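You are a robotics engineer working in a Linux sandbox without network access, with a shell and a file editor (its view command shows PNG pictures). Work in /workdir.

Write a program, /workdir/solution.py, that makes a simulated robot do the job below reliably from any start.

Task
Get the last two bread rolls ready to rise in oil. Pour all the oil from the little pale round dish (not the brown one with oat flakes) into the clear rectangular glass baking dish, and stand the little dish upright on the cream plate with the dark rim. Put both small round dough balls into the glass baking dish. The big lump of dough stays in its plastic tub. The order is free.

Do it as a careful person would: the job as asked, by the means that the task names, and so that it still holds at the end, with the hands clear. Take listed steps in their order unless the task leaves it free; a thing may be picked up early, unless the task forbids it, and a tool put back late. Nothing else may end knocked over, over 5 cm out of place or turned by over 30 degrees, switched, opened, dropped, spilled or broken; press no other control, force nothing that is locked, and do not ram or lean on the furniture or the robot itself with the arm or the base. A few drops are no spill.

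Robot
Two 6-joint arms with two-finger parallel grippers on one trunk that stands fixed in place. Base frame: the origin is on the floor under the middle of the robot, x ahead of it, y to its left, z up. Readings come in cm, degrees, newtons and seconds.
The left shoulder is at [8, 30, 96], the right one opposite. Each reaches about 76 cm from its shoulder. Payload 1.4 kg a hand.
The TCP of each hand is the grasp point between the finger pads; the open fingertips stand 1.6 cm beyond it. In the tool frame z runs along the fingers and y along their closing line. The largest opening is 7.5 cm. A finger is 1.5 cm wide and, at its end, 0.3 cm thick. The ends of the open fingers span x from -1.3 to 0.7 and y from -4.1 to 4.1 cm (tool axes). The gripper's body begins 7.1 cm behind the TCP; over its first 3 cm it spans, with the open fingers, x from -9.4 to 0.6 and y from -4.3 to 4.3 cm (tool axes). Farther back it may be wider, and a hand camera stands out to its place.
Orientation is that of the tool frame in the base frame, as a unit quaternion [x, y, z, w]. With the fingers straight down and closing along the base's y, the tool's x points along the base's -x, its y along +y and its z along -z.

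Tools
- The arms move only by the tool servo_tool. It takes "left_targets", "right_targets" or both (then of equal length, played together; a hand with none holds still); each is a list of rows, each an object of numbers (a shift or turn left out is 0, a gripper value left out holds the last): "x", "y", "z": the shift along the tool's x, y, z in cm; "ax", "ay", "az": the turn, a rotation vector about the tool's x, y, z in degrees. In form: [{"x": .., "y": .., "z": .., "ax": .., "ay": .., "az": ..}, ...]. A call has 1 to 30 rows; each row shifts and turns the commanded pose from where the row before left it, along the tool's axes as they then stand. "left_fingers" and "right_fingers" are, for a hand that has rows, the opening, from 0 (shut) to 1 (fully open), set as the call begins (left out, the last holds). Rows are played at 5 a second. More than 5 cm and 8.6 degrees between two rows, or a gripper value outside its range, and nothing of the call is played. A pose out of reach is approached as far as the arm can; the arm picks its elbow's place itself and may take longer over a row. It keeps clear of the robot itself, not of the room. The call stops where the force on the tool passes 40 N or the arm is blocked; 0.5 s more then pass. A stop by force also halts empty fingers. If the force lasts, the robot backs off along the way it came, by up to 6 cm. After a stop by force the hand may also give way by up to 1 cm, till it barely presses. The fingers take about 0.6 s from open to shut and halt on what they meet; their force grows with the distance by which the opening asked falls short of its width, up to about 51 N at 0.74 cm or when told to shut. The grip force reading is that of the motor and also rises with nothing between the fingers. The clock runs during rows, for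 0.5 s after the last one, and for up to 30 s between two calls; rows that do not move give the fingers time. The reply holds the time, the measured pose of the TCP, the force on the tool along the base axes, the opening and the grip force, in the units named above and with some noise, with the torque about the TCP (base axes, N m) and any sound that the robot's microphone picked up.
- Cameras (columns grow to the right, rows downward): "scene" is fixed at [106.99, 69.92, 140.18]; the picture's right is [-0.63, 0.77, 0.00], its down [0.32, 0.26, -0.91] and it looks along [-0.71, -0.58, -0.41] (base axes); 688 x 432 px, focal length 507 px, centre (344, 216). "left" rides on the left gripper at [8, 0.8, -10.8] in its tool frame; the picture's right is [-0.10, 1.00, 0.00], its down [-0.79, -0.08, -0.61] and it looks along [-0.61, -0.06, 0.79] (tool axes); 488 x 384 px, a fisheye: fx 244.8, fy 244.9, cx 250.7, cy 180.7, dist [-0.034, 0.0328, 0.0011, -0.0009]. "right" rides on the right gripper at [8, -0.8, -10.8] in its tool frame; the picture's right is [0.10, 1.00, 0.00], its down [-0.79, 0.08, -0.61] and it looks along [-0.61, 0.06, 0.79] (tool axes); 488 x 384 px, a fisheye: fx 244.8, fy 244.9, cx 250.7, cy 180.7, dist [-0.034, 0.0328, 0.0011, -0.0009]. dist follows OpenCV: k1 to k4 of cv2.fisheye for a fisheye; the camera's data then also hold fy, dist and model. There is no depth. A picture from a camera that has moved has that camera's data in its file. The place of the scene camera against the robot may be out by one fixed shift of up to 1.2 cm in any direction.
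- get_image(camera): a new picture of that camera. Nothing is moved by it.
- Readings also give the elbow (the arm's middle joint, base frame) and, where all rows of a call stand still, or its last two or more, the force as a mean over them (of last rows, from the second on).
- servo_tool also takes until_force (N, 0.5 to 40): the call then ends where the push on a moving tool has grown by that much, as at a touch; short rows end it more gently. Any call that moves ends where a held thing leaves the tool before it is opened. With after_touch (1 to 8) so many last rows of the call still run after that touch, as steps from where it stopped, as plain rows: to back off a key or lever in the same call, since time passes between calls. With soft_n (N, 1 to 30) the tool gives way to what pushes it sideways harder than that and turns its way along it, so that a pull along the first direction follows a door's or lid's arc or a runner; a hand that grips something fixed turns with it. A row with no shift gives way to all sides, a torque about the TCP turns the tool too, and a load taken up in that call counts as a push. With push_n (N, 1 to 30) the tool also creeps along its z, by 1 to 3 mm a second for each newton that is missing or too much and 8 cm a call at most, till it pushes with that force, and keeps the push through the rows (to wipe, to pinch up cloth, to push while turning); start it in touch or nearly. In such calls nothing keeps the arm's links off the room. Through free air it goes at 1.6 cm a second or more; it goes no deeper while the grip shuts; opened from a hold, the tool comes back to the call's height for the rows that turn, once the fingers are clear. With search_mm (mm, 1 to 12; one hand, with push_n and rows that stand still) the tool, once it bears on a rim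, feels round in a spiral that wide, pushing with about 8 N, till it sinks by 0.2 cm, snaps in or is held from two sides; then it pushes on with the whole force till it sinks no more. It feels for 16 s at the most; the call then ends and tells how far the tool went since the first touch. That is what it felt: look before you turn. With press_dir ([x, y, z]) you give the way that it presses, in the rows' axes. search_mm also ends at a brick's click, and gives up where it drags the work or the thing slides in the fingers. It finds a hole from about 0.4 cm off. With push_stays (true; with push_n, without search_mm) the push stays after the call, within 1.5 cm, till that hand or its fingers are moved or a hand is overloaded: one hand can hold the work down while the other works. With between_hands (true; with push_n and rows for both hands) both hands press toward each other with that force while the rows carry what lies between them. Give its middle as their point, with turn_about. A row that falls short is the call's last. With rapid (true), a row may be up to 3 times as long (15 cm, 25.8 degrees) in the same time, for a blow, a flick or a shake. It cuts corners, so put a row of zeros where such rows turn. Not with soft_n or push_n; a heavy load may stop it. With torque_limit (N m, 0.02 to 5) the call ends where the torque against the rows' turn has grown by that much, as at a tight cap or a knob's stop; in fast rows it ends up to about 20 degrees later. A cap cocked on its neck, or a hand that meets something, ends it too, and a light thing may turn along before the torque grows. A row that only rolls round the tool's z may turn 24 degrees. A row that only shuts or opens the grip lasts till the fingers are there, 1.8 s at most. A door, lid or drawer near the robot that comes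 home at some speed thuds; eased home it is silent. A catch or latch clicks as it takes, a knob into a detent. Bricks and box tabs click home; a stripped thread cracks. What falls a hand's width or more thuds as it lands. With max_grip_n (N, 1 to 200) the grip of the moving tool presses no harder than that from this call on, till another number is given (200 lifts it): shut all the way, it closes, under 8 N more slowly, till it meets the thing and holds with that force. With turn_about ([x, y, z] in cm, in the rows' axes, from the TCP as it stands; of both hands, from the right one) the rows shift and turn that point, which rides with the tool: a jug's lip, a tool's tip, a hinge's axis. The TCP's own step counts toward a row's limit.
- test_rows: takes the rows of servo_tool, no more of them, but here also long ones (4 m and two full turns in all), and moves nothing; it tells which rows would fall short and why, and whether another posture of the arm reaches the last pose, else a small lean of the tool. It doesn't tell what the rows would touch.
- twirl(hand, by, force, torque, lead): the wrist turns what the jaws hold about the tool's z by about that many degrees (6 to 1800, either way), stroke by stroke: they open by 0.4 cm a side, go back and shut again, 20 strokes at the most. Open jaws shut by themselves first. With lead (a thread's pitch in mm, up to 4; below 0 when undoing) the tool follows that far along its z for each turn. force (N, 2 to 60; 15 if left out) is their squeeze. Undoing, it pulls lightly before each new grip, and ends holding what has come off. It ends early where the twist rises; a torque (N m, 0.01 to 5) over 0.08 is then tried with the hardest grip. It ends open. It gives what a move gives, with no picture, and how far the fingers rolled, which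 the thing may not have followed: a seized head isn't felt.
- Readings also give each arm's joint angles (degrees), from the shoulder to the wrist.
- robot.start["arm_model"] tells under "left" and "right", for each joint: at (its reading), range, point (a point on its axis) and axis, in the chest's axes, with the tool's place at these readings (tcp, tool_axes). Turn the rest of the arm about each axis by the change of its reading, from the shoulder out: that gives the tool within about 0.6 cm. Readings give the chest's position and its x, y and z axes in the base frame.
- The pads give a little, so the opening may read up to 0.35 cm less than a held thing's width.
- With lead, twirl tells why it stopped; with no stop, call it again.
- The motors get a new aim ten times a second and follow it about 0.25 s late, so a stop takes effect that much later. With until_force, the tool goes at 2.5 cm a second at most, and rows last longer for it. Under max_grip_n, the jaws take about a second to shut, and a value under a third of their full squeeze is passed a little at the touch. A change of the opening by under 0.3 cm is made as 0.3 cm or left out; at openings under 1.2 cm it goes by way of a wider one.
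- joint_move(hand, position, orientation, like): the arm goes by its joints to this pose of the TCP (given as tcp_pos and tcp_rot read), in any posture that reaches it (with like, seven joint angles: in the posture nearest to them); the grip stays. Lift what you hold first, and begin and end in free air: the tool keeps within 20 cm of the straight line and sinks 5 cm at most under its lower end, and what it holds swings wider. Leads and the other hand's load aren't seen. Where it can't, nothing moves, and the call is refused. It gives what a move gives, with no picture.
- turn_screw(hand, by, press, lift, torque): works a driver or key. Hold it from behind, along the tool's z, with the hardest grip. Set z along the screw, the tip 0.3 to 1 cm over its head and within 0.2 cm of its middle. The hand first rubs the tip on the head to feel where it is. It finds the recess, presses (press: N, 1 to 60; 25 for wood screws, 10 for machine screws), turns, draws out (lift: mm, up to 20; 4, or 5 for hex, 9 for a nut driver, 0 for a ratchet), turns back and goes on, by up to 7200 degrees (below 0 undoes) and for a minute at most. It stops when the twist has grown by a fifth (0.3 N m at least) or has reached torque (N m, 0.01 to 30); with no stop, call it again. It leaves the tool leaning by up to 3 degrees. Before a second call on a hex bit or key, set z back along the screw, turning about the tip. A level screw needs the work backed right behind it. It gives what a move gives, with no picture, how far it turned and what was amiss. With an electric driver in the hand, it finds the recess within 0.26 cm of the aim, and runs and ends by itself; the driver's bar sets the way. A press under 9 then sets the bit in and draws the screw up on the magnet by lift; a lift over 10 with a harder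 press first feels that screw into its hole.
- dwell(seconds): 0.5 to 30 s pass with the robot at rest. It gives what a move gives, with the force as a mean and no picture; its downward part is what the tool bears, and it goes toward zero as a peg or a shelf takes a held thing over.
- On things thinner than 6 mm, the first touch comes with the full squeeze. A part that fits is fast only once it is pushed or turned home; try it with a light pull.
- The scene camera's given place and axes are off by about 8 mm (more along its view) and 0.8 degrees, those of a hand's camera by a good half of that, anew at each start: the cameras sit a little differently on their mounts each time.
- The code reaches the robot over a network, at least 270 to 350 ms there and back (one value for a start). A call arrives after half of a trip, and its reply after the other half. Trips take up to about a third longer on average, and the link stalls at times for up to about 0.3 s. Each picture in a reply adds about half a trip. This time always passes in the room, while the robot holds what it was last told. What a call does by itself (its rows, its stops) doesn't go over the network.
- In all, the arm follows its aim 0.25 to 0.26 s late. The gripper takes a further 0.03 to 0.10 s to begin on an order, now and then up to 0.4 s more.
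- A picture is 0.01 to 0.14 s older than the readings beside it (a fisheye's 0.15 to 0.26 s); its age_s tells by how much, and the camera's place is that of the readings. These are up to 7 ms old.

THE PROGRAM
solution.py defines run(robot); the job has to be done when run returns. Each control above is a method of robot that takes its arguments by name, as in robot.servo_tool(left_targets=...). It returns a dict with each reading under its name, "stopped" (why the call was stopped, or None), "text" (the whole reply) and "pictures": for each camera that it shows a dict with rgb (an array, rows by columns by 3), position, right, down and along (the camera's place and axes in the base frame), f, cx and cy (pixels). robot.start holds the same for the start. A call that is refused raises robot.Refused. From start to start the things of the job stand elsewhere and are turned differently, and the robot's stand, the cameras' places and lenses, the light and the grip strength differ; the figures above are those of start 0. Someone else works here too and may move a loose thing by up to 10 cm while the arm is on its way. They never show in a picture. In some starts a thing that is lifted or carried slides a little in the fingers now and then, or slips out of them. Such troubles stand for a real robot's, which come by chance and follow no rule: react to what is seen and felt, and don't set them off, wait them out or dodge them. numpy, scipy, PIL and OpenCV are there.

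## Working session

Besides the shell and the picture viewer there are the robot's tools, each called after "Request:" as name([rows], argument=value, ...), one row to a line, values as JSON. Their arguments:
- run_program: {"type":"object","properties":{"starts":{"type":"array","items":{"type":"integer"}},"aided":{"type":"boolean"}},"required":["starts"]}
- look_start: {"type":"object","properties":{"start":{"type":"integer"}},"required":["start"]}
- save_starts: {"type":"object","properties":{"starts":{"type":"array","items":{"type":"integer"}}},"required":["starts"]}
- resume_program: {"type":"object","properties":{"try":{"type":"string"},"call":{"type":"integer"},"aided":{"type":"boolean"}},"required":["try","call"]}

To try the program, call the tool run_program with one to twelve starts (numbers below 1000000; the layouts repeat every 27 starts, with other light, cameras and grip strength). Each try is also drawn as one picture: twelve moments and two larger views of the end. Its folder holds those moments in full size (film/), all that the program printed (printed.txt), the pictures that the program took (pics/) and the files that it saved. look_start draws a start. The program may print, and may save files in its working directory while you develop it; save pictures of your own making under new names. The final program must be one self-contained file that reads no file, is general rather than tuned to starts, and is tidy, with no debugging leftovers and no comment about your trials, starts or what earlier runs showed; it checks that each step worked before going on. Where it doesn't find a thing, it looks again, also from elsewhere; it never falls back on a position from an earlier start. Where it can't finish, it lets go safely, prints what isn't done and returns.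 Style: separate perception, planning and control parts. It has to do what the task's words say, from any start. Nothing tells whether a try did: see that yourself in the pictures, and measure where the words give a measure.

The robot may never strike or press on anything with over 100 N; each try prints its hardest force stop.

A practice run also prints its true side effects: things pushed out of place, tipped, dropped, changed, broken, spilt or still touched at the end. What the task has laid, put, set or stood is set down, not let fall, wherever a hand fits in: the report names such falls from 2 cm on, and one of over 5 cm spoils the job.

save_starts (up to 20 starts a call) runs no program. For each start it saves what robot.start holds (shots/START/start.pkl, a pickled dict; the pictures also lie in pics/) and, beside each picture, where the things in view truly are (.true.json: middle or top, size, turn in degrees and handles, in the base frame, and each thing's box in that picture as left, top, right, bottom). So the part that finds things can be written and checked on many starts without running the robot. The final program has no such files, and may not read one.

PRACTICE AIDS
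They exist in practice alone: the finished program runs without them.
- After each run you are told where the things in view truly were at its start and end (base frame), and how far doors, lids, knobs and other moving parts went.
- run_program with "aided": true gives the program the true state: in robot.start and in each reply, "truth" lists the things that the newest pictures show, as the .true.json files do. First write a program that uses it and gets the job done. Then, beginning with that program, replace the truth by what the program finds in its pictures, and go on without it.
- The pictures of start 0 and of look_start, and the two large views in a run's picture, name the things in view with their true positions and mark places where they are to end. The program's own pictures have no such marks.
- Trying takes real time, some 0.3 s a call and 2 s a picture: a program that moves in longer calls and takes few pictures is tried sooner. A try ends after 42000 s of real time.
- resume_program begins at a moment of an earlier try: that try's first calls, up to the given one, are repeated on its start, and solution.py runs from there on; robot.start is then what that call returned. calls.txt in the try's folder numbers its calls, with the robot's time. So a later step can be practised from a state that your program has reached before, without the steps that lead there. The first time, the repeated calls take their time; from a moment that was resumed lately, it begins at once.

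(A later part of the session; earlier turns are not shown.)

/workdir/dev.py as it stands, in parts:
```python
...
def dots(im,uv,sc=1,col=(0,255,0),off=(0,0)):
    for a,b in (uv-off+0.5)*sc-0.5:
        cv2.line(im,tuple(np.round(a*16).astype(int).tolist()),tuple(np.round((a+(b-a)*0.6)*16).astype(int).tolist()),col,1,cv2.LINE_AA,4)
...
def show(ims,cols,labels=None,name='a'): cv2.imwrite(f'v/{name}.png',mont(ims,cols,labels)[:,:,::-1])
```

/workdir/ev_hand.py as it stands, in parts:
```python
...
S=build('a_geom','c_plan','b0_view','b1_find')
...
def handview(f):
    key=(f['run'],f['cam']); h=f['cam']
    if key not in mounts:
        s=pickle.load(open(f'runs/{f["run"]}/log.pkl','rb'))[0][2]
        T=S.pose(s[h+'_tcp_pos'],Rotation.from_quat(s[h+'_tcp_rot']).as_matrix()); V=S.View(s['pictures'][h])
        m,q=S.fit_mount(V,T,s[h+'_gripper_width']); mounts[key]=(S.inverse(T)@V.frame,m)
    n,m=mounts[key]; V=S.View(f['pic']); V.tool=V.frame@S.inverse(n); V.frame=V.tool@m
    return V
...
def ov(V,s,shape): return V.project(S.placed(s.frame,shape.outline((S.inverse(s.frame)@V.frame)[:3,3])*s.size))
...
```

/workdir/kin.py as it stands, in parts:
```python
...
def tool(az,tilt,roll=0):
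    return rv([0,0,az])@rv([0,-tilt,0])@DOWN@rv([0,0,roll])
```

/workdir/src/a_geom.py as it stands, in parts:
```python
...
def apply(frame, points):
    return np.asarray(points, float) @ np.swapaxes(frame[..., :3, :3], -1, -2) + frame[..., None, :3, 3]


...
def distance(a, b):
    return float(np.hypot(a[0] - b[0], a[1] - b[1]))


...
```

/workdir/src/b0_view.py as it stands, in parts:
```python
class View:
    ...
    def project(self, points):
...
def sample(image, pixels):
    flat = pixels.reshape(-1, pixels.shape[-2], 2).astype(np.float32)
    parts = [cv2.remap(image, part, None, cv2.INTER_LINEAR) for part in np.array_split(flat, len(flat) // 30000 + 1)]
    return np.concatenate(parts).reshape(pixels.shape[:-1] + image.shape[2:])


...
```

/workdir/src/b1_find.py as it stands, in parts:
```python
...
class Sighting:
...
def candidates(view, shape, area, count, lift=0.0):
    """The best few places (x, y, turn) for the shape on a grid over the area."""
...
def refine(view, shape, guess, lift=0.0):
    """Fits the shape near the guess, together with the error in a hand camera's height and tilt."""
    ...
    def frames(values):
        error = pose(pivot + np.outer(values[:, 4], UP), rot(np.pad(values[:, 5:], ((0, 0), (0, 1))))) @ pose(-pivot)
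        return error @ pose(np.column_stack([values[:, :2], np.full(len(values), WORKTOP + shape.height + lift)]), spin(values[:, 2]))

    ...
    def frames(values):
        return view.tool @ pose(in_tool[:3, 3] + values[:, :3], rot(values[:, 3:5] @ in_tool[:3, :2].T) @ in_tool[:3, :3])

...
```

View /workdir/v/a.png

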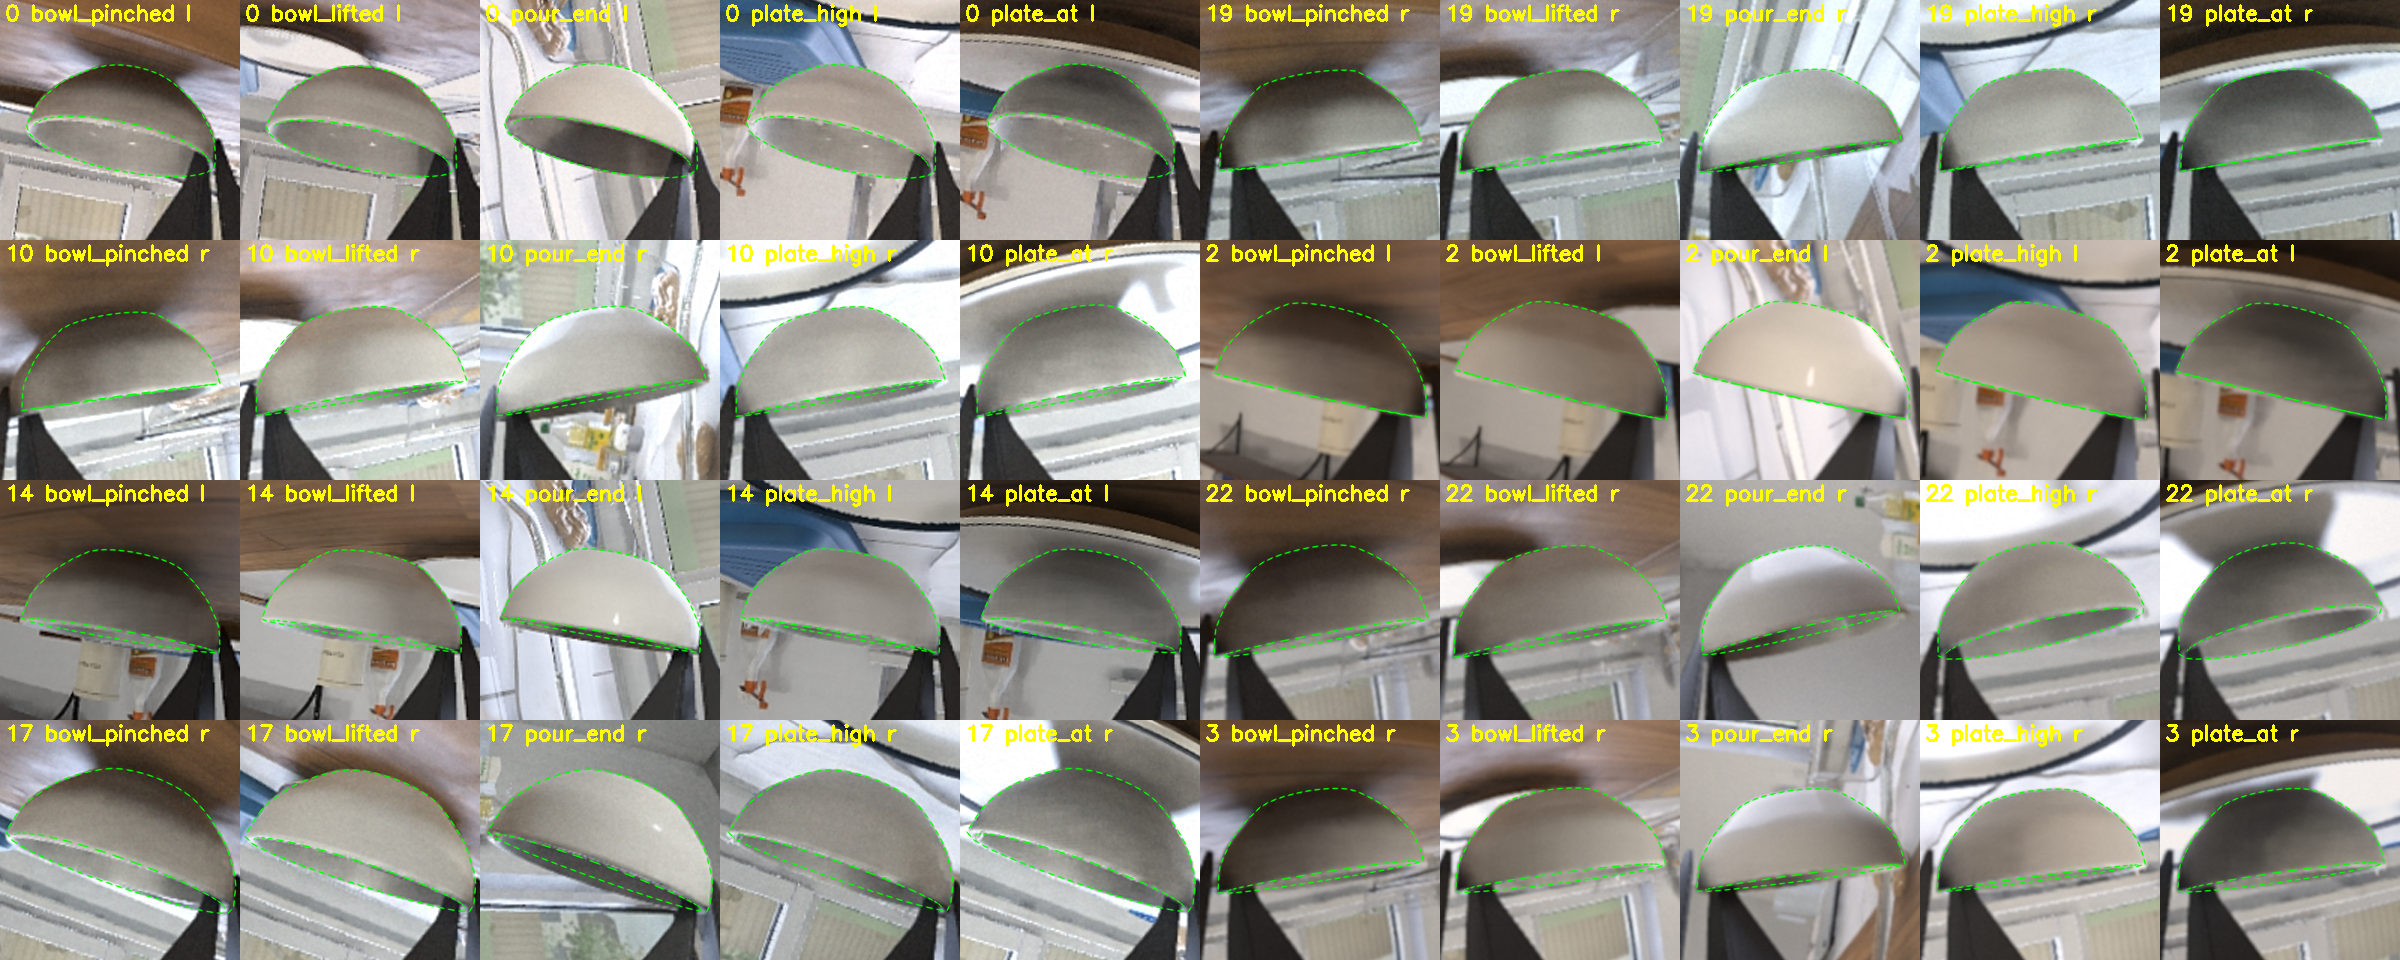

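```bash
cd /workdir && cat > ev_close.py <<'E'
from ev_hand import *
ims=[];lab=[]
def colour(V,s):
    pts=np.concatenate([S.arc(r,0,count=10)[:,0] for r in (0.4,0.8,1.2,1.6)])
    c=S.sample(V.lab,V.project(S.apply(s.frame,pts))[None])[0]
    m=np.median(c,0); return np.array([m[0],np.hypot(m[1],m[2]),np.degrees(np.arctan2(m[2],m[1])),c[:,0].std()])
for f in frames('007*',['plate_high','plate_hover','plate_check'],['left','right']):
    V=handview(f); t=np.array(f['T']['plate']['centre'][:2])
    ss=sorted([S.refine(V,S.PLATE,c) for c in S.candidates(V,S.PLATE,(t-13,t+13),3)],key=lambda s:-s.match); s=ss[0]
    line='%-20s %.2f read err %s tilt %s'%(f['name'],s.match,s.frame[:3,3]-[*t,91.8],(s.frame[:2,2]*57.3).round(1))
    im=V.rgb.copy(); dots(im,ov(V,s,S.PLATE))
    if f['tag']=='plate_check':
        b=max([S.refine(V,S.BOWL,c,0.4) for c in S.candidates(V,S.BOWL,(t-13,t+13),3,0.4)],key=lambda s:s.match); dots(im,ov(V,b,S.BOWL),1,(255,0,0))
        line+=' bowl %.2f %s'%(b.match,b.place[:2]-f['T']['bowl']['centre'][:2])
    print(line); 
    if f['tag']!='plate_hover': ims.append(im[:230]);lab.append(f['name'])
show(ims,4,lab)
seen=set()
for f in frames('007*',['ball_hover','ball_near','ball_at'],['left']):
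    V=handview(f); p=V.tool[:3,3]; t=np.array(min(f['T']['balls'],key=lambda b:S.distance(b['centre'],p))['centre'])
    key=(f['run'],f['tag'],t[0]//8)
    if key in seen: continue
    seen.add(key)
    ss=sorted([S.refine(V,S.BALL,c) for c in S.candidates(V,S.BALL,(t[:2]-6,t[:2]+6),2)],key=lambda s:-s.match); s=ss[0]
    r=s.frame[:3,3]-V.frame[:3,3]
    print('%-18s x=%2.0f %.2f read err %s size %.2f  size by plane %.3f col %s'%(f['name'],t[0],s.match,s.frame[:3,3]-[*t[:2],91.75],s.size,s.size*(91.75-V.frame[2,3])/r[2],colour(V,s).round()))
E
python3 ev_close.py
```

```text
0 plate_high l       0.52 read err [  8.51 -13.81  -0.91] tilt [6.4 4.3]
0 plate_hover l      0.54 read err [ 6.45 10.71  0.79] tilt [ 0.1 -1.9]
0 plate_check l      0.89 read err [-0.3   0.81 -1.78] tilt [ 3.3 -0.9] bowl 0.78 [-0.86 -0.31]
10 plate_high r      0.54 read err [ 0.44 -0.14 -0.08] tilt [-0.4 -0.1]
10 plate_hover r     0.65 read err [ 0.36 -0.12 -0.05] tilt [-0.5  0.1]
10 plate_check r     0.93 read err [ 0.35  0.89 -0.19] tilt [-0.4 -0.4] bowl 0.65 [0.99 0.35]
14 plate_high l      0.52 read err [ 0.22 -0.2  -0.38] tilt [1.7 1.7]
14 plate_hover l     0.66 read err [ 0.31 -0.08 -0.38] tilt [1.4 1.9]
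14 plate_check l     0.92 read err [-0.33 -0.42 -0.82] tilt [1.7 1.8] bowl 0.78 [ 0.67 -0.47]
17 plate_high r      0.44 read err [ 0.39  0.28 -0.3 ] tilt [ 0.3 -0.1]
17 plate_hover r     0.48 read err [ 0.27  0.08 -0.24] tilt [ 0.4 -0.7]
17 plate_check r     0.92 read err [ 0.68 -0.92 -0.27] tilt [0.1 0.4] bowl 0.67 [ 1.33 -1.07]
19 plate_high r      0.61 read err [0.55 0.14 0.16] tilt [-0.3 -1.9]
19 plate_hover r     0.66 read err [ 0.55 -0.01  0.15] tilt [-0.5 -2. ]
19 plate_check r     0.94 read err [ 0.48  0.75 -0.18] tilt [-0.7 -1.6] bowl 0.72 [1.11 0.13]
2 plate_high l       0.56 read err [ 0.41 -1.05  0.98] tilt [-0.9  4.4]
2 plate_hover l      0.43 read err [ 3.73 -0.15 -0.63] tilt [-3.7 -2.3]
2 plate_check l      0.89 read err [ 0.62 -0.79  0.73] tilt [-0.2  3.4] bowl 0.66 [-1.79 -0.84]
22 plate_high r      0.53 read err [0.51 0.11 0.31] tilt [-0.7 -1.2]
22 plate_hover r     0.61 read err [0.41 0.05 0.27] tilt [-0.8 -1. ]
22 plate_check r     0.91 read err [0.53 0.88 0.15] tilt [-0.9 -1.3] bowl 0.65 [0.88 0.14]
3 plate_high r       0.61 read err [ 0.52 -0.02  0.13] tilt [-0.6 -0.2]
3 plate_hover r      0.69 read err [0.49 0.01 0.05] tilt [-0.6 -0. ]
3 plate_check r      0.93 read err [ 0.53  0.42 -0.04] tilt [-0.6 -0.4] bowl 0.64 [0.61 0.32]
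0 ball_hover l     x=43 0.82 read err [-0.44 -0.91 -0.7 ] size 0.96  size by plane 0.920 col [69. 26. 73.  5.]
0 ball_near l      x=43 0.78 read err [-0.2  -0.83 -0.76] size 0.97  size by plane 0.916 col [75. 28. 73.  5.]
0 ball_at l        x=43 0.72 read err [-0.11 -0.84 -0.69] size 0.98  size by plane 0.902 col [68. 28. 73.  7.]
0 ball_hover l     x=56 0.80 read err [-1.24 -1.27 -0.41] size 0.98  size by plane 0.952 col [66. 25. 73.  7.]
0 ball_near l      x=56 0.76 read err [-0.39 -0.86 -0.15] size 0.99  size by plane 0.977 col [64. 25. 73.  4.]
0 ball_at l        x=56 0.65 read err [-0.57 -0.83 -0.39] size 0.98  size by plane 0.924 col [62. 27. 73.  5.]
10 ball_hover l    x=53 0.79 read err [-0.08  0.1  -0.25] size 0.98  size by plane 0.964 col [76. 25. 78.  6.]
10 ball_near l     x=53 0.78 read err [-0.1   0.12 -0.35] size 0.98  size by plane 0.957 col [70. 24. 78.  6.]
10 ball_at l       x=53 0.62 read err [-0.09  0.29 -0.29] size 0.99  size by plane 0.955 col [58. 20. 76.  8.]
10 ball_hover l    x=66 0.69 read err [-0.28  0.37  0.31] size 1.02  size by plane 1.049 col [64. 24. 78.  6.]
10 ball_near l     x=66 0.53 read err [-0.47  0.22  0.24] size 1.02  size by plane 1.045 col [65. 25. 78.  5.]
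10 ball_at l       x=66 0.60 read err [-0.66  0.39 -0.2 ] size 0.99  size by plane 0.937 col [64. 25. 78.  7.]
14 ball_hover l    x=48 0.82 read err [ 0.04 -0.27 -0.44] size 0.98  size by plane 0.953 col [65. 23. 78.  5.]
14 ball_near l     x=48 0.80 read err [ 0.09 -0.14 -0.39] size 0.98  size by plane 0.953 col [62. 23. 78.  5.]
14 ball_at l       x=48 0.69 read err [ 0.16  0.06 -0.63] size 0.99  size by plane 0.917 col [64. 23. 77.  7.]
14 ball_hover l    x=61 0.81 read err [-0.35 -0.51  0.09] size 1.03  size by plane 1.035 col [56. 20. 78.  5.]
14 ball_near l     x=61 0.84 read err [-0.55 -0.39  0.05] size 1.01  size by plane 1.012 col [56. 22. 77.  3.]
14 ball_at l       x=61 0.66 read err [-0.62 -0.31 -0.13] size 1.00  size by plane 0.975 col [57. 23. 76.  7.]
17 ball_hover l    x=58 0.80 read err [ 0.13  0.6  -0.22] size 0.99  size by plane 0.974 col [70. 22. 82.  6.]
17 ball_near l     x=58 0.73 read err [ 0.04  0.4  -0.15] size 0.98  size by plane 0.969 col [63. 21. 82.  6.]
17 ball_at l       x=58 0.40 read err [-0.01  0.39 -0.25] size 0.99  size by plane 0.963 col [50. 17. 79.  8.]
17 ball_hover l    x=71 0.60 read err [0.12 0.63 0.54] size 1.02  size by plane 1.084 col [66. 23. 81.  6.]
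17 ball_near l     x=71 0.51 read err [-0.09  0.47  0.17] size 1.01  size by plane 1.042 col [69. 23. 81.  8.]
17 ball_at l       x=71 0.53 read err [-0.02  0.33  0.31] size 0.99  size by plane 1.221 col [52. 20. 78.  6.]
19 ball_hover l    x=48 0.78 read err [ 0.51 -0.2  -0.13] size 0.99  size by plane 0.979 col [66. 21. 80.  4.]
19 ball_near l     x=48 0.70 read err [ 0.31 -0.01 -0.13] size 0.99  size by plane 0.982 col [61. 21. 79.  5.]
19 ball_at l       x=48 0.65 read err [ 0.17  0.06 -0.26] size 0.99  size by plane 0.959 col [61. 21. 80.  5.]
19 ball_hover l    x=61 0.71 read err [ 0.37 -0.16  0.46] size 1.04  size by plane 1.073 col [62. 20. 80.  4.]
19 ball_near l     x=61 0.68 read err [ 0.16 -0.04  0.43] size 1.03  size by plane 1.075 col [61. 21. 80.  5.]
19 ball_at l       x=61 0.59 read err [-0.16  0.07  0.41] size 1.01  size by plane 1.075 col [64. 23. 80.  6.]
2 ball_hover l     x=48 0.76 read err [ 0.53  0.74 -0.22] size 0.99  size by plane 0.979 col [56. 23. 72.  6.]
2 ball_near l      x=48 0.70 read err [ 0.37  0.92 -0.43] size 1.00  size by plane 0.970 col [51. 21. 70.  7.]
2 ball_at l        x=48 0.31 read err [ 0.1  -0.58  0.68] size 1.03  size by plane 1.110 col [39. 17. 68.  7.]
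2 ball_hover l     x=61 0.55 read err [-0.24 -0.04  0.39] size 1.04  size by plane 1.082 col [57. 24. 71.  6.]
2 ball_near l      x=61 0.54 read err [-0.49  0.24  0.18] size 1.02  size by plane 1.054 col [60. 27. 72.  7.]
2 ball_at l        x=61 0.53 read err [-0.64  0.52  0.17] size 1.00  size by plane 1.121 col [57. 28. 71.  9.]
22 ball_hover l    x=48 0.80 read err [-0.17  0.09 -0.3 ] size 0.97  size by plane 0.958 col [54. 20. 77.  5.]
22 ball_near l     x=48 0.74 read err [-0.09  0.14 -0.36] size 0.98  size by plane 0.955 col [53. 20. 77.  4.]
22 ball_at l       x=48 0.62 read err [-0.01  0.29 -0.43] size 0.99  size by plane 0.953 col [51. 21. 73.  7.]
22 ball_hover l    x=61 0.66 read err [-0.64  0.36  0.24] size 1.01  size by plane 1.030 col [56. 21. 76.  5.]
22 ball_near l     x=61 0.66 read err [-0.93  0.82  0.23] size 0.97  size by plane 1.008 col [53. 22. 76.  7.]
22 ball_at l       x=61 0.54 read err [-0.46  0.39 -0.51] size 1.00  size by plane 0.807 col [43. 21. 71.  3.]
3 ball_hover l     x=43 0.81 read err [1.12 0.64 0.02] size 1.00  size by plane 1.001 col [62. 20. 80.  6.]
3 ball_near l      x=43 0.79 read err [0.76 0.77 0.09] size 1.01  size by plane 1.015 col [62. 20. 79.  6.]
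3 ball_at l        x=43 0.65 read err [ 0.63  0.86 -0.34] size 1.01  size by plane 0.968 col [61. 20. 79.  8.]
3 ball_hover l     x=56 0.67 read err [2.41 0.67 2.03] size 1.09  size by plane 1.251 col [62. 19. 79.  6.]
3 ball_near l      x=56 0.72 read err [1.07 0.61 0.82] size 1.05  size by plane 1.129 col [64. 20. 79.  7.]
3 ball_at l        x=56 0.71 read err [-0.    0.64  0.52] size 1.03  size by plane 1.101 col [64. 22. 79.  5.]
```

View /workdir/v/a.png

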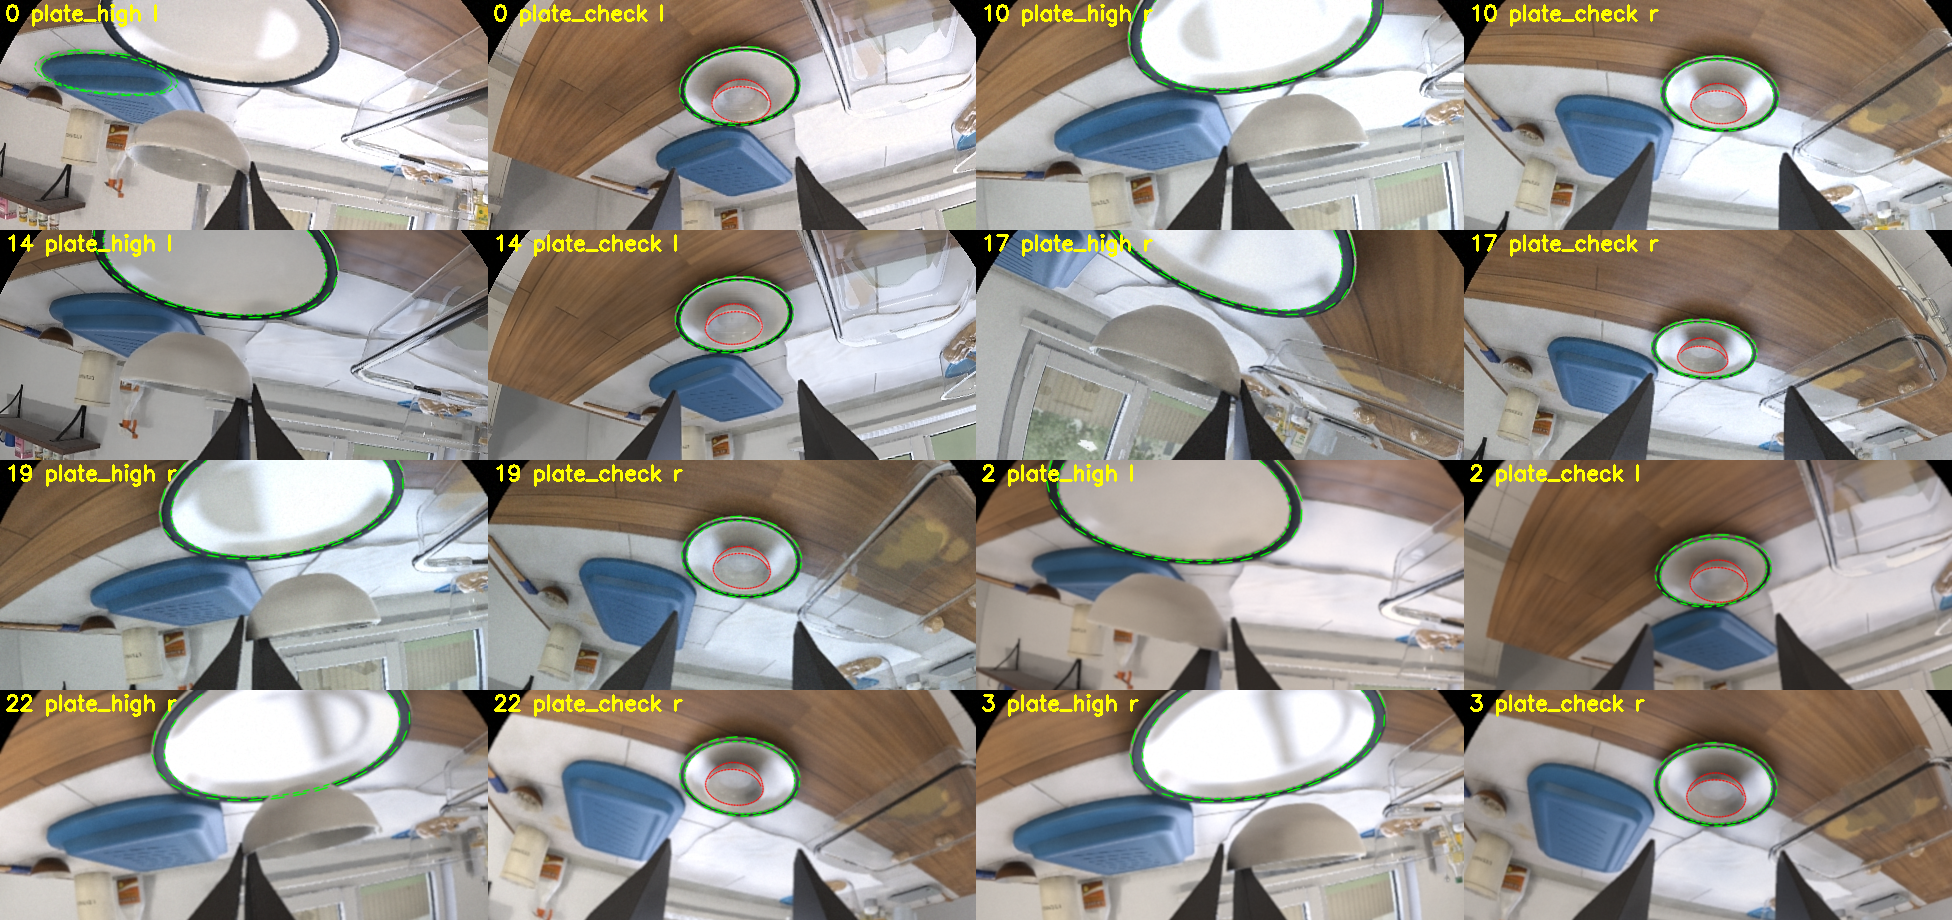

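```bash
cd /workdir; ls; wc -l src/*; cat src/a_geom.py
```

```text
cam.py
data.py
dev.py
ev_anchor.py
ev_close.py
ev_hand.py
ev_held.py
ev_scene.py
exp_grip.py
exp_grip2.py
fit_bowl.py
fit_finger.py
fit_glass.py
kin.py
logv.py
mont.py
multi.py
pics
rec.py
runs
shots
solution.py
src
start0
tab.py
tags.py
v
   81 src/a_geom.py
  117 src/b0_view.py
  118 src/b1_find.py
  271 src/c_plan.py
   51 src/d_ctrl.py
  144 src/e_aided.py
  782 total
import itertools
from dataclasses import dataclass, field

import cv2
import numpy as np
from scipy import ndimage, optimize
from scipy.spatial.transform import Rotation

WORKTOP = 90.0
BOWL_RADIUS, BOWL_HEIGHT, BOWL_WALL, BOWL_SLOPE = 4.2, 3.0, 0.3, 15.0
PLATE_RADIUS, PLATE_HEIGHT, PLATE_FLOOR = 8.9, 1.9, 0.4
GLASS_RIM, GLASS_CORNER, GLASS_HANDLE = np.array([16.3, 11.2]), 4.0, 19.7
GLASS_HEIGHT, GLASS_FLOOR = 5.5, 0.5
BALL_RADIUS, BALL_MIDDLE = 2.45, 1.75
FULL_OPENING = 7.5
UP = np.array([0.0, 0.0, 1.0])


def rot(vector):
    return Rotation.from_rotvec(np.asarray(vector, float), degrees=True).as_matrix()


def rotvec(matrix):
    return Rotation.from_matrix(matrix).as_rotvec(degrees=True)


def pose(position=(0, 0, 0), axes=np.eye(3)):
    position, axes = np.asarray(position, float), np.asarray(axes, float)
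    result = np.zeros(np.broadcast_shapes(position.shape[:-1], axes.shape[:-2]) + (4, 4))
    result[..., :3, :3], result[..., :3, 3], result[..., 3, 3] = axes, position, 1
    return result


def shifted(frame, shift):
    return pose(frame[..., :3, 3] + shift, frame[..., :3, :3])


def apply(frame, points):
    return np.asarray(points, float) @ np.swapaxes(frame[..., :3, :3], -1, -2) + frame[..., None, :3, 3]


def inverse(frame):
    return np.linalg.inv(frame)


def unit(vector):
    return vector / np.linalg.norm(vector, axis=-1, keepdims=True)


def distance(a, b):
    return float(np.hypot(a[0] - b[0], a[1] - b[1]))


def tool_axes(heading, tilt, roll=0.0):
    """Fingers down, tilted toward the heading and rolled about themselves."""
    angles = np.stack(np.broadcast_arrays(heading, 180 - np.asarray(tilt, float), roll), -1)
    return Rotation.from_euler("ZYZ", angles, degrees=True).as_matrix()


def rounded_box_distance(points, half, corner):
    q = np.abs(points) - (np.asarray(half) - corner)
    return np.linalg.norm(np.maximum(q, 0), axis=-1) + np.minimum(q.max(-1), 0) - corner


def glass_frame(glass):
    return pose([glass[0], glass[1], WORKTOP], rot([0, 0, glass[2]]))


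def depth_in_glass(places, glass):
    """How far inside the glass dish's rim these places lie, seen from above."""
    local = (np.asarray(places)[..., :2] - glass[:2]) @ rot([0, 0, glass[2]])[:2, :2]
    return -rounded_box_distance(local, GLASS_RIM, GLASS_CORNER)


@dataclass
class World:
    """Where the things were last seen: x and y, and for the glass dish also its turn."""
    bowl: np.ndarray = None
    plate: np.ndarray = None
    glass: np.ndarray = None
    balls: list = field(default_factory=list)
```

```bash
cd /workdir; cat src/b0_view.py src/b1_find.py
```

```text
class View:
    """One picture: its camera model, its colours and a map of its edges."""

    def __init__(self, picture):
        axes = np.column_stack([picture["right"], picture["down"], picture["along"]])
        self.frame = pose(picture["position"], rot(rotvec(axes)))
        self.focal = np.array([picture["f"], picture.get("fy", picture["f"])])
        self.centre = np.array([picture["cx"], picture["cy"]]) - 0.5
        self.fisheye = picture.get("dist")
        self.tool = None
        self.rgb = picture["rgb"]
        self.lab = cv2.cvtColor(self.rgb.astype(np.float32) / 255, cv2.COLOR_RGB2Lab)
        self.edges, self.blurred = thin_edges(self.lab), {}

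    def project(self, points):
        local = (points - self.frame[:3, 3]) @ self.frame[:3, :3]
        radius = np.hypot(local[..., 0], local[..., 1]) + 1e-9
        if self.fisheye is None:
            scale = 1 / np.maximum(local[..., 2], 1e-3)
        else:
            angle = np.minimum(np.arctan2(radius, local[..., 2]), 1.6)
            scale = angle * np.polyval([*self.fisheye[::-1], 1], angle ** 2) / radius
        return local[..., :2] * scale[..., None] * self.focal + self.centre

    def match(self, segments, blur):
        """For each short 3D segment, how well an edge runs along it: 1 at best, 0 by chance."""
        if blur not in self.blurred:
            edges = cv2.GaussianBlur(self.edges, None, blur) * np.float32(blur * np.sqrt(2 * np.pi))
            self.blurred[blur] = edges / np.maximum(1, np.linalg.norm(edges, axis=-1, keepdims=True))
        ends = self.project(segments)
        x, y = np.moveaxis(ends[..., 1, :] - ends[..., 0, :], -1, 0)
        found = sample(self.blurred[blur], ends.mean(-2))
        return (found[..., 0] * (y * y - x * x) - found[..., 1] * 2 * x * y) / (x * x + y * y + 1e-9)


def sample(image, pixels):
    flat = pixels.reshape(-1, pixels.shape[-2], 2).astype(np.float32)
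    parts = [cv2.remap(image, part, None, cv2.INTER_LINEAR) for part in np.array_split(flat, len(flat) // 30000 + 1)]
    return np.concatenate(parts).reshape(pixels.shape[:-1] + image.shape[2:])


def thin_edges(lab, faint=1.2):
    """One-pixel colour edges as doubled-angle vectors, nearly independent of contrast."""
    smooth = cv2.GaussianBlur(lab * np.float32([1, 1.5, 1.5]), None, 0.9)
    dx, dy = (cv2.Sobel(smooth, -1, *order, scale=1 / 8) for order in ((1, 0), (0, 1)))
    doubled = (dx * dx - dy * dy + 2j * dx * dy).sum(-1)
    strength, angle = np.sqrt(np.abs(doubled)), np.angle(doubled)
    pixels = np.dstack(np.meshgrid(np.arange(lab.shape[1]), np.arange(lab.shape[0])))
    step = np.dstack([np.cos(angle / 2), np.sin(angle / 2)])
    crest = (strength >= sample(strength, pixels + step)) & (strength > sample(strength, pixels - step))
    weight = crest * strength ** 2 / (strength ** 2 + faint ** 2)
    return np.dstack([weight * np.cos(angle), weight * np.sin(angle)]).astype(np.float32)


def climb(score, guess, spread, blurs=(3.0, 2.0, 1.2), count=120, rounds=14):
    """Maximises score(batch of parameters, blur) by differential evolution, from coarse to fine."""
    random = np.random.default_rng(0)
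    crowd = np.vstack([guess, guess + spread * random.standard_normal((count - 1, len(guess)))])
    for blur in blurs:
        values = score(crowd, blur)
        for _ in range(rounds):
            leaders = crowd[random.choice(np.argsort(-values)[:count // 6], count)]
            first, second = crowd[random.integers(count, size=(2, count))]
            trials = crowd + random.uniform(0.3, 0.9, (count, 1)) * (leaders - crowd + first - second)
            results = score(trials, blur)
            better = results > values
            crowd[better], values[better] = trials[better], results[better]
    return crowd[np.argmax(values)], float(values.max())


def segments_of(points):
    return np.stack([points[:-1], points[1:]], 1)


def arc(radius, height, first=0.0, last=360.0, count=48):
    return segments_of(spin(np.linspace(first, last, count + 1)) @ np.array([radius, 0, height]))


def resampled(points, count, measure=None):
    steps = np.linalg.norm(np.diff(points if measure is None else measure, axis=0), axis=1)
    lengths = np.concatenate([[0], np.cumsum(steps)])
    wanted = np.linspace(0, lengths[-1], count + 1)
    return np.column_stack([np.interp(wanted, lengths, column) for column in points.T])


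def placed(frames, segments):
    return apply(frames, segments.reshape(-1, 3)).reshape(frames.shape[:-2] + segments.shape)


def silhouette(profile, eye, count):
    """Outline of a body of revolution with these (radius, height) rings, seen from the eye."""
    points = np.concatenate([spin(np.arange(0, 360, 4.0)) @ [radius, 0, z] for radius, z in resampled(profile, 12)])
    across = unit(np.cross(UP, eye))
    seen = unit(points - eye) @ np.column_stack([across, np.cross(unit(eye), across)])
    hull = cv2.convexHull(seen.astype(np.float32), returnPoints=False)[:, 0]
    hull = np.append(hull, hull[0])
    return segments_of(resampled(points[hull], count, seen[hull]))


FINGER = np.array([[-4.1, 0, -3.5], [-0.87, 0, 1.39], [0.6, 0, 1.38], [0.6, 0.26, 1.38],
                   [0.44, 0.78, -0.91], [0.49, 2.2, -4.41], [0.9, 2.28, -6]])


def fit_mount(view, tool, opening):
    """Where the camera really sits on the hand, from the outline of its fingers."""
    legs = zip(FINGER, FINGER[1:], (10, 6, 2, 8, 10, 4))
    finger = np.concatenate([segments_of(np.linspace(a, b, count + 1)) for a, b, count in legs]) + [0, opening / 2, 0]
    outline = np.concatenate([finger, finger * [1, -1, 1]])

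    def score(offsets, blur):
        frames = tool @ pose(offsets[:, :3], rot(offsets[:, 3:]))
        return view.match(placed(frames, outline), blur).mean(1) - 0.016 * np.square(offsets).sum(1)

    offset, match = climb(score, np.zeros(6), np.full(6, 0.5), (4.0, 2.0, 1.2))
    return inverse(tool @ pose(offset[:3], rot(offset[3:]))) @ view.frame, match


BOWL_PROFILE = np.array([[BOWL_RADIUS, 0], [4.0, -1], [3.35, -2], [2.72, -2.6], [2.2, -BOWL_HEIGHT]])
BALL_PROFILE = np.array([[BALL_RADIUS * np.cos(a), BALL_MIDDLE * np.sin(a)] for a in np.linspace(-1.4, 1.4, 15)])


def mirrored(quarter, count):
    segments = segments_of(resampled(np.pad(quarter, ((0, 0), (0, 1))), count))
    return np.concatenate([segments * [x, y, 1] for x in (-1, 1) for y in (-1, 1)])


def glass_outline(eye=None):
    rim = np.array([[16.1, 0], [16.1, 7.3], [15.6, 9.1], [14.3, 10.4], [12.5, 10.9], [0, 10.9]])
    flange = np.array([[19.7, 0], [19.5, 4], [18.6, 7.5], [17.2, 10], [15.2, 11.4], [12.5, 11.8], [0, 11.8]])
    return np.concatenate([mirrored(rim, 12), mirrored(flange, 14)])


def bowl_outline(eye):
    toward = np.degrees(np.arctan2(eye[1], eye[0]))
    return np.concatenate([silhouette(BOWL_PROFILE, eye, 56), arc(BOWL_RADIUS - BOWL_WALL, 0, toward - 70, toward + 70, 20)])


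def plate_outline(eye=None):
    return np.concatenate([arc(8.15, 0), arc(PLATE_RADIUS, 0, count=24)])


def ball_outline(eye):
    return silhouette(BALL_PROFILE, eye, 40)


@dataclass(frozen=True)
class Shape:
    """What a thing's edges look like, and how it may vary."""
    name: str
    height: float
    outline: object
    rough: object
    step: float
    least_match: float
    turn: float = 0.0
    size: float = 0.0


GLASS = Shape("glass dish", GLASS_HEIGHT - 0.2, glass_outline, glass_outline()[::2], 1.5, 0.5, turn=4.0)
BOWL = Shape("oil dish", BOWL_HEIGHT, bowl_outline, arc(BOWL_RADIUS - 0.1, 0, count=24), 0.5, 0.5)
PLATE = Shape("plate", PLATE_HEIGHT - 0.1, plate_outline, arc(8.4, 0, count=32), 0.7, 0.5)
BALL = Shape("dough ball", BALL_MIDDLE, ball_outline, arc(BALL_RADIUS, 0, count=16) * [0.88, 1, 1], 0.5, 0.5, size=0.04)


@dataclass
class Sighting:
    place: np.ndarray
    frame: np.ndarray
    size: float
    match: float


def candidates(view, shape, area, count, lift=0.0):
    """The best few places (x, y, turn) for the shape on a grid over the area."""
    (x0, y0), (x1, y1) = area
    places = grid(np.arange(x0, x1, shape.step), np.arange(y0, y1, shape.step), [WORKTOP + shape.height + lift])
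    pixels = view.project(places)
    places = places[np.all((pixels > 0) & (pixels < view.rgb.shape[1::-1]), 1)]
    if len(places) == 0:
        return []
    turns = np.arange(-90, 90, 7.5) if shape.turn else [0.0]
    toward = unit(view.frame[:3, 3] - places)
    across = unit(np.cross(UP, toward))
    facing = np.stack([np.cross(across, toward), across, toward], -1)
    blur = float(np.clip(np.round(0.7 * shape.step * view.focal[0] / np.median(np.linalg.norm(view.frame[:3, 3] - places, axis=1))), 2, 4))
    scores = np.array([view.match(placed(pose(places, facing if shape is BALL else spin(turn)), shape.rough), blur).mean(1)
                       for turn in turns])
    best_turn, scores, found = np.take(turns, scores.argmax(0)), scores.max(0), []
    while len(found) < count and scores.max() > 0.25:
        best = np.argmax(scores)
        found.append(np.array([*places[best, :2], best_turn[best]]))
        scores[np.linalg.norm(places - places[best], axis=1) < 3.0] = 0
    return found


def refine(view, shape, guess, lift=0.0):
    """Fits the shape near the guess, together with the error in a hand camera's height and tilt."""
    slack = np.array([shape.size, 0.6, 3.0, 3.0]) * [1, *[view.tool is not None] * 3]
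    pivot = view.frame[:3, 3] if view.tool is None else view.tool[:3, 3]

    def frames(values):
        error = pose(pivot + np.outer(values[:, 4], UP), rot(np.pad(values[:, 5:], ((0, 0), (0, 1))))) @ pose(-pivot)
        return error @ pose(np.column_stack([values[:, :2], np.full(len(values), WORKTOP + shape.height + lift)]), spin(values[:, 2]))

    def score(values, blur):
        sized = frames(values) * np.append(np.repeat(1 + values[:, 3:4], 3, 1), np.ones((len(values), 1)), 1)[:, None]
        return view.match(placed(sized, outline), blur).mean(1) - 0.004 * np.square(values[:, 3:] / (slack + 1e-6)).sum(1)

    values, spread = np.array([*guess, 0, 0, 0, 0]), np.array([0.8, 0.8, shape.turn, *slack])
    for blurs in ((3.0, 2.0), (1.2,)):
        outline = shape.outline((inverse(frames(values[None])[0]) @ view.frame)[:3, 3])
        values, match = climb(score, values, spread, blurs, 80 if view.tool is not None else 40)
        spread = spread / 4
    return Sighting(values[:3], frames(values[None])[0], 1 + values[3], match)


def fit_held_bowl(view, in_tool):
    """The pinched bowl's pose in the tool frame, searched round the one it had before."""
    def frames(values):
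        return view.tool @ pose(in_tool[:3, 3] + values[:, :3], rot(values[:, 3:5] @ in_tool[:3, :2].T) @ in_tool[:3, :3])

    def score(values, blur):
        return view.match(placed(frames(values), outline), blur).mean(1) - 0.003 * np.square(values / slack).sum(1)

    slack, fits = np.array([0.6, 0.6, 0.6, 6, 6]), []
    for pitch in (-10.0, 0.0, 10.0):
        values = np.array([0, 0, 0, 0, pitch])
        for blurs, spread in (((3.0, 2.0), slack), ((1.2,), slack / 4)):
            outline = bowl_outline((inverse(frames(values[None])[0]) @ view.frame)[:3, 3])
            values, match = climb(score, values, spread, blurs, 60)
        fits.append((match, values))
    match, values = max(fits, key=lambda fit: fit[0])
    return inverse(view.tool) @ frames(values[None])[0], match
```

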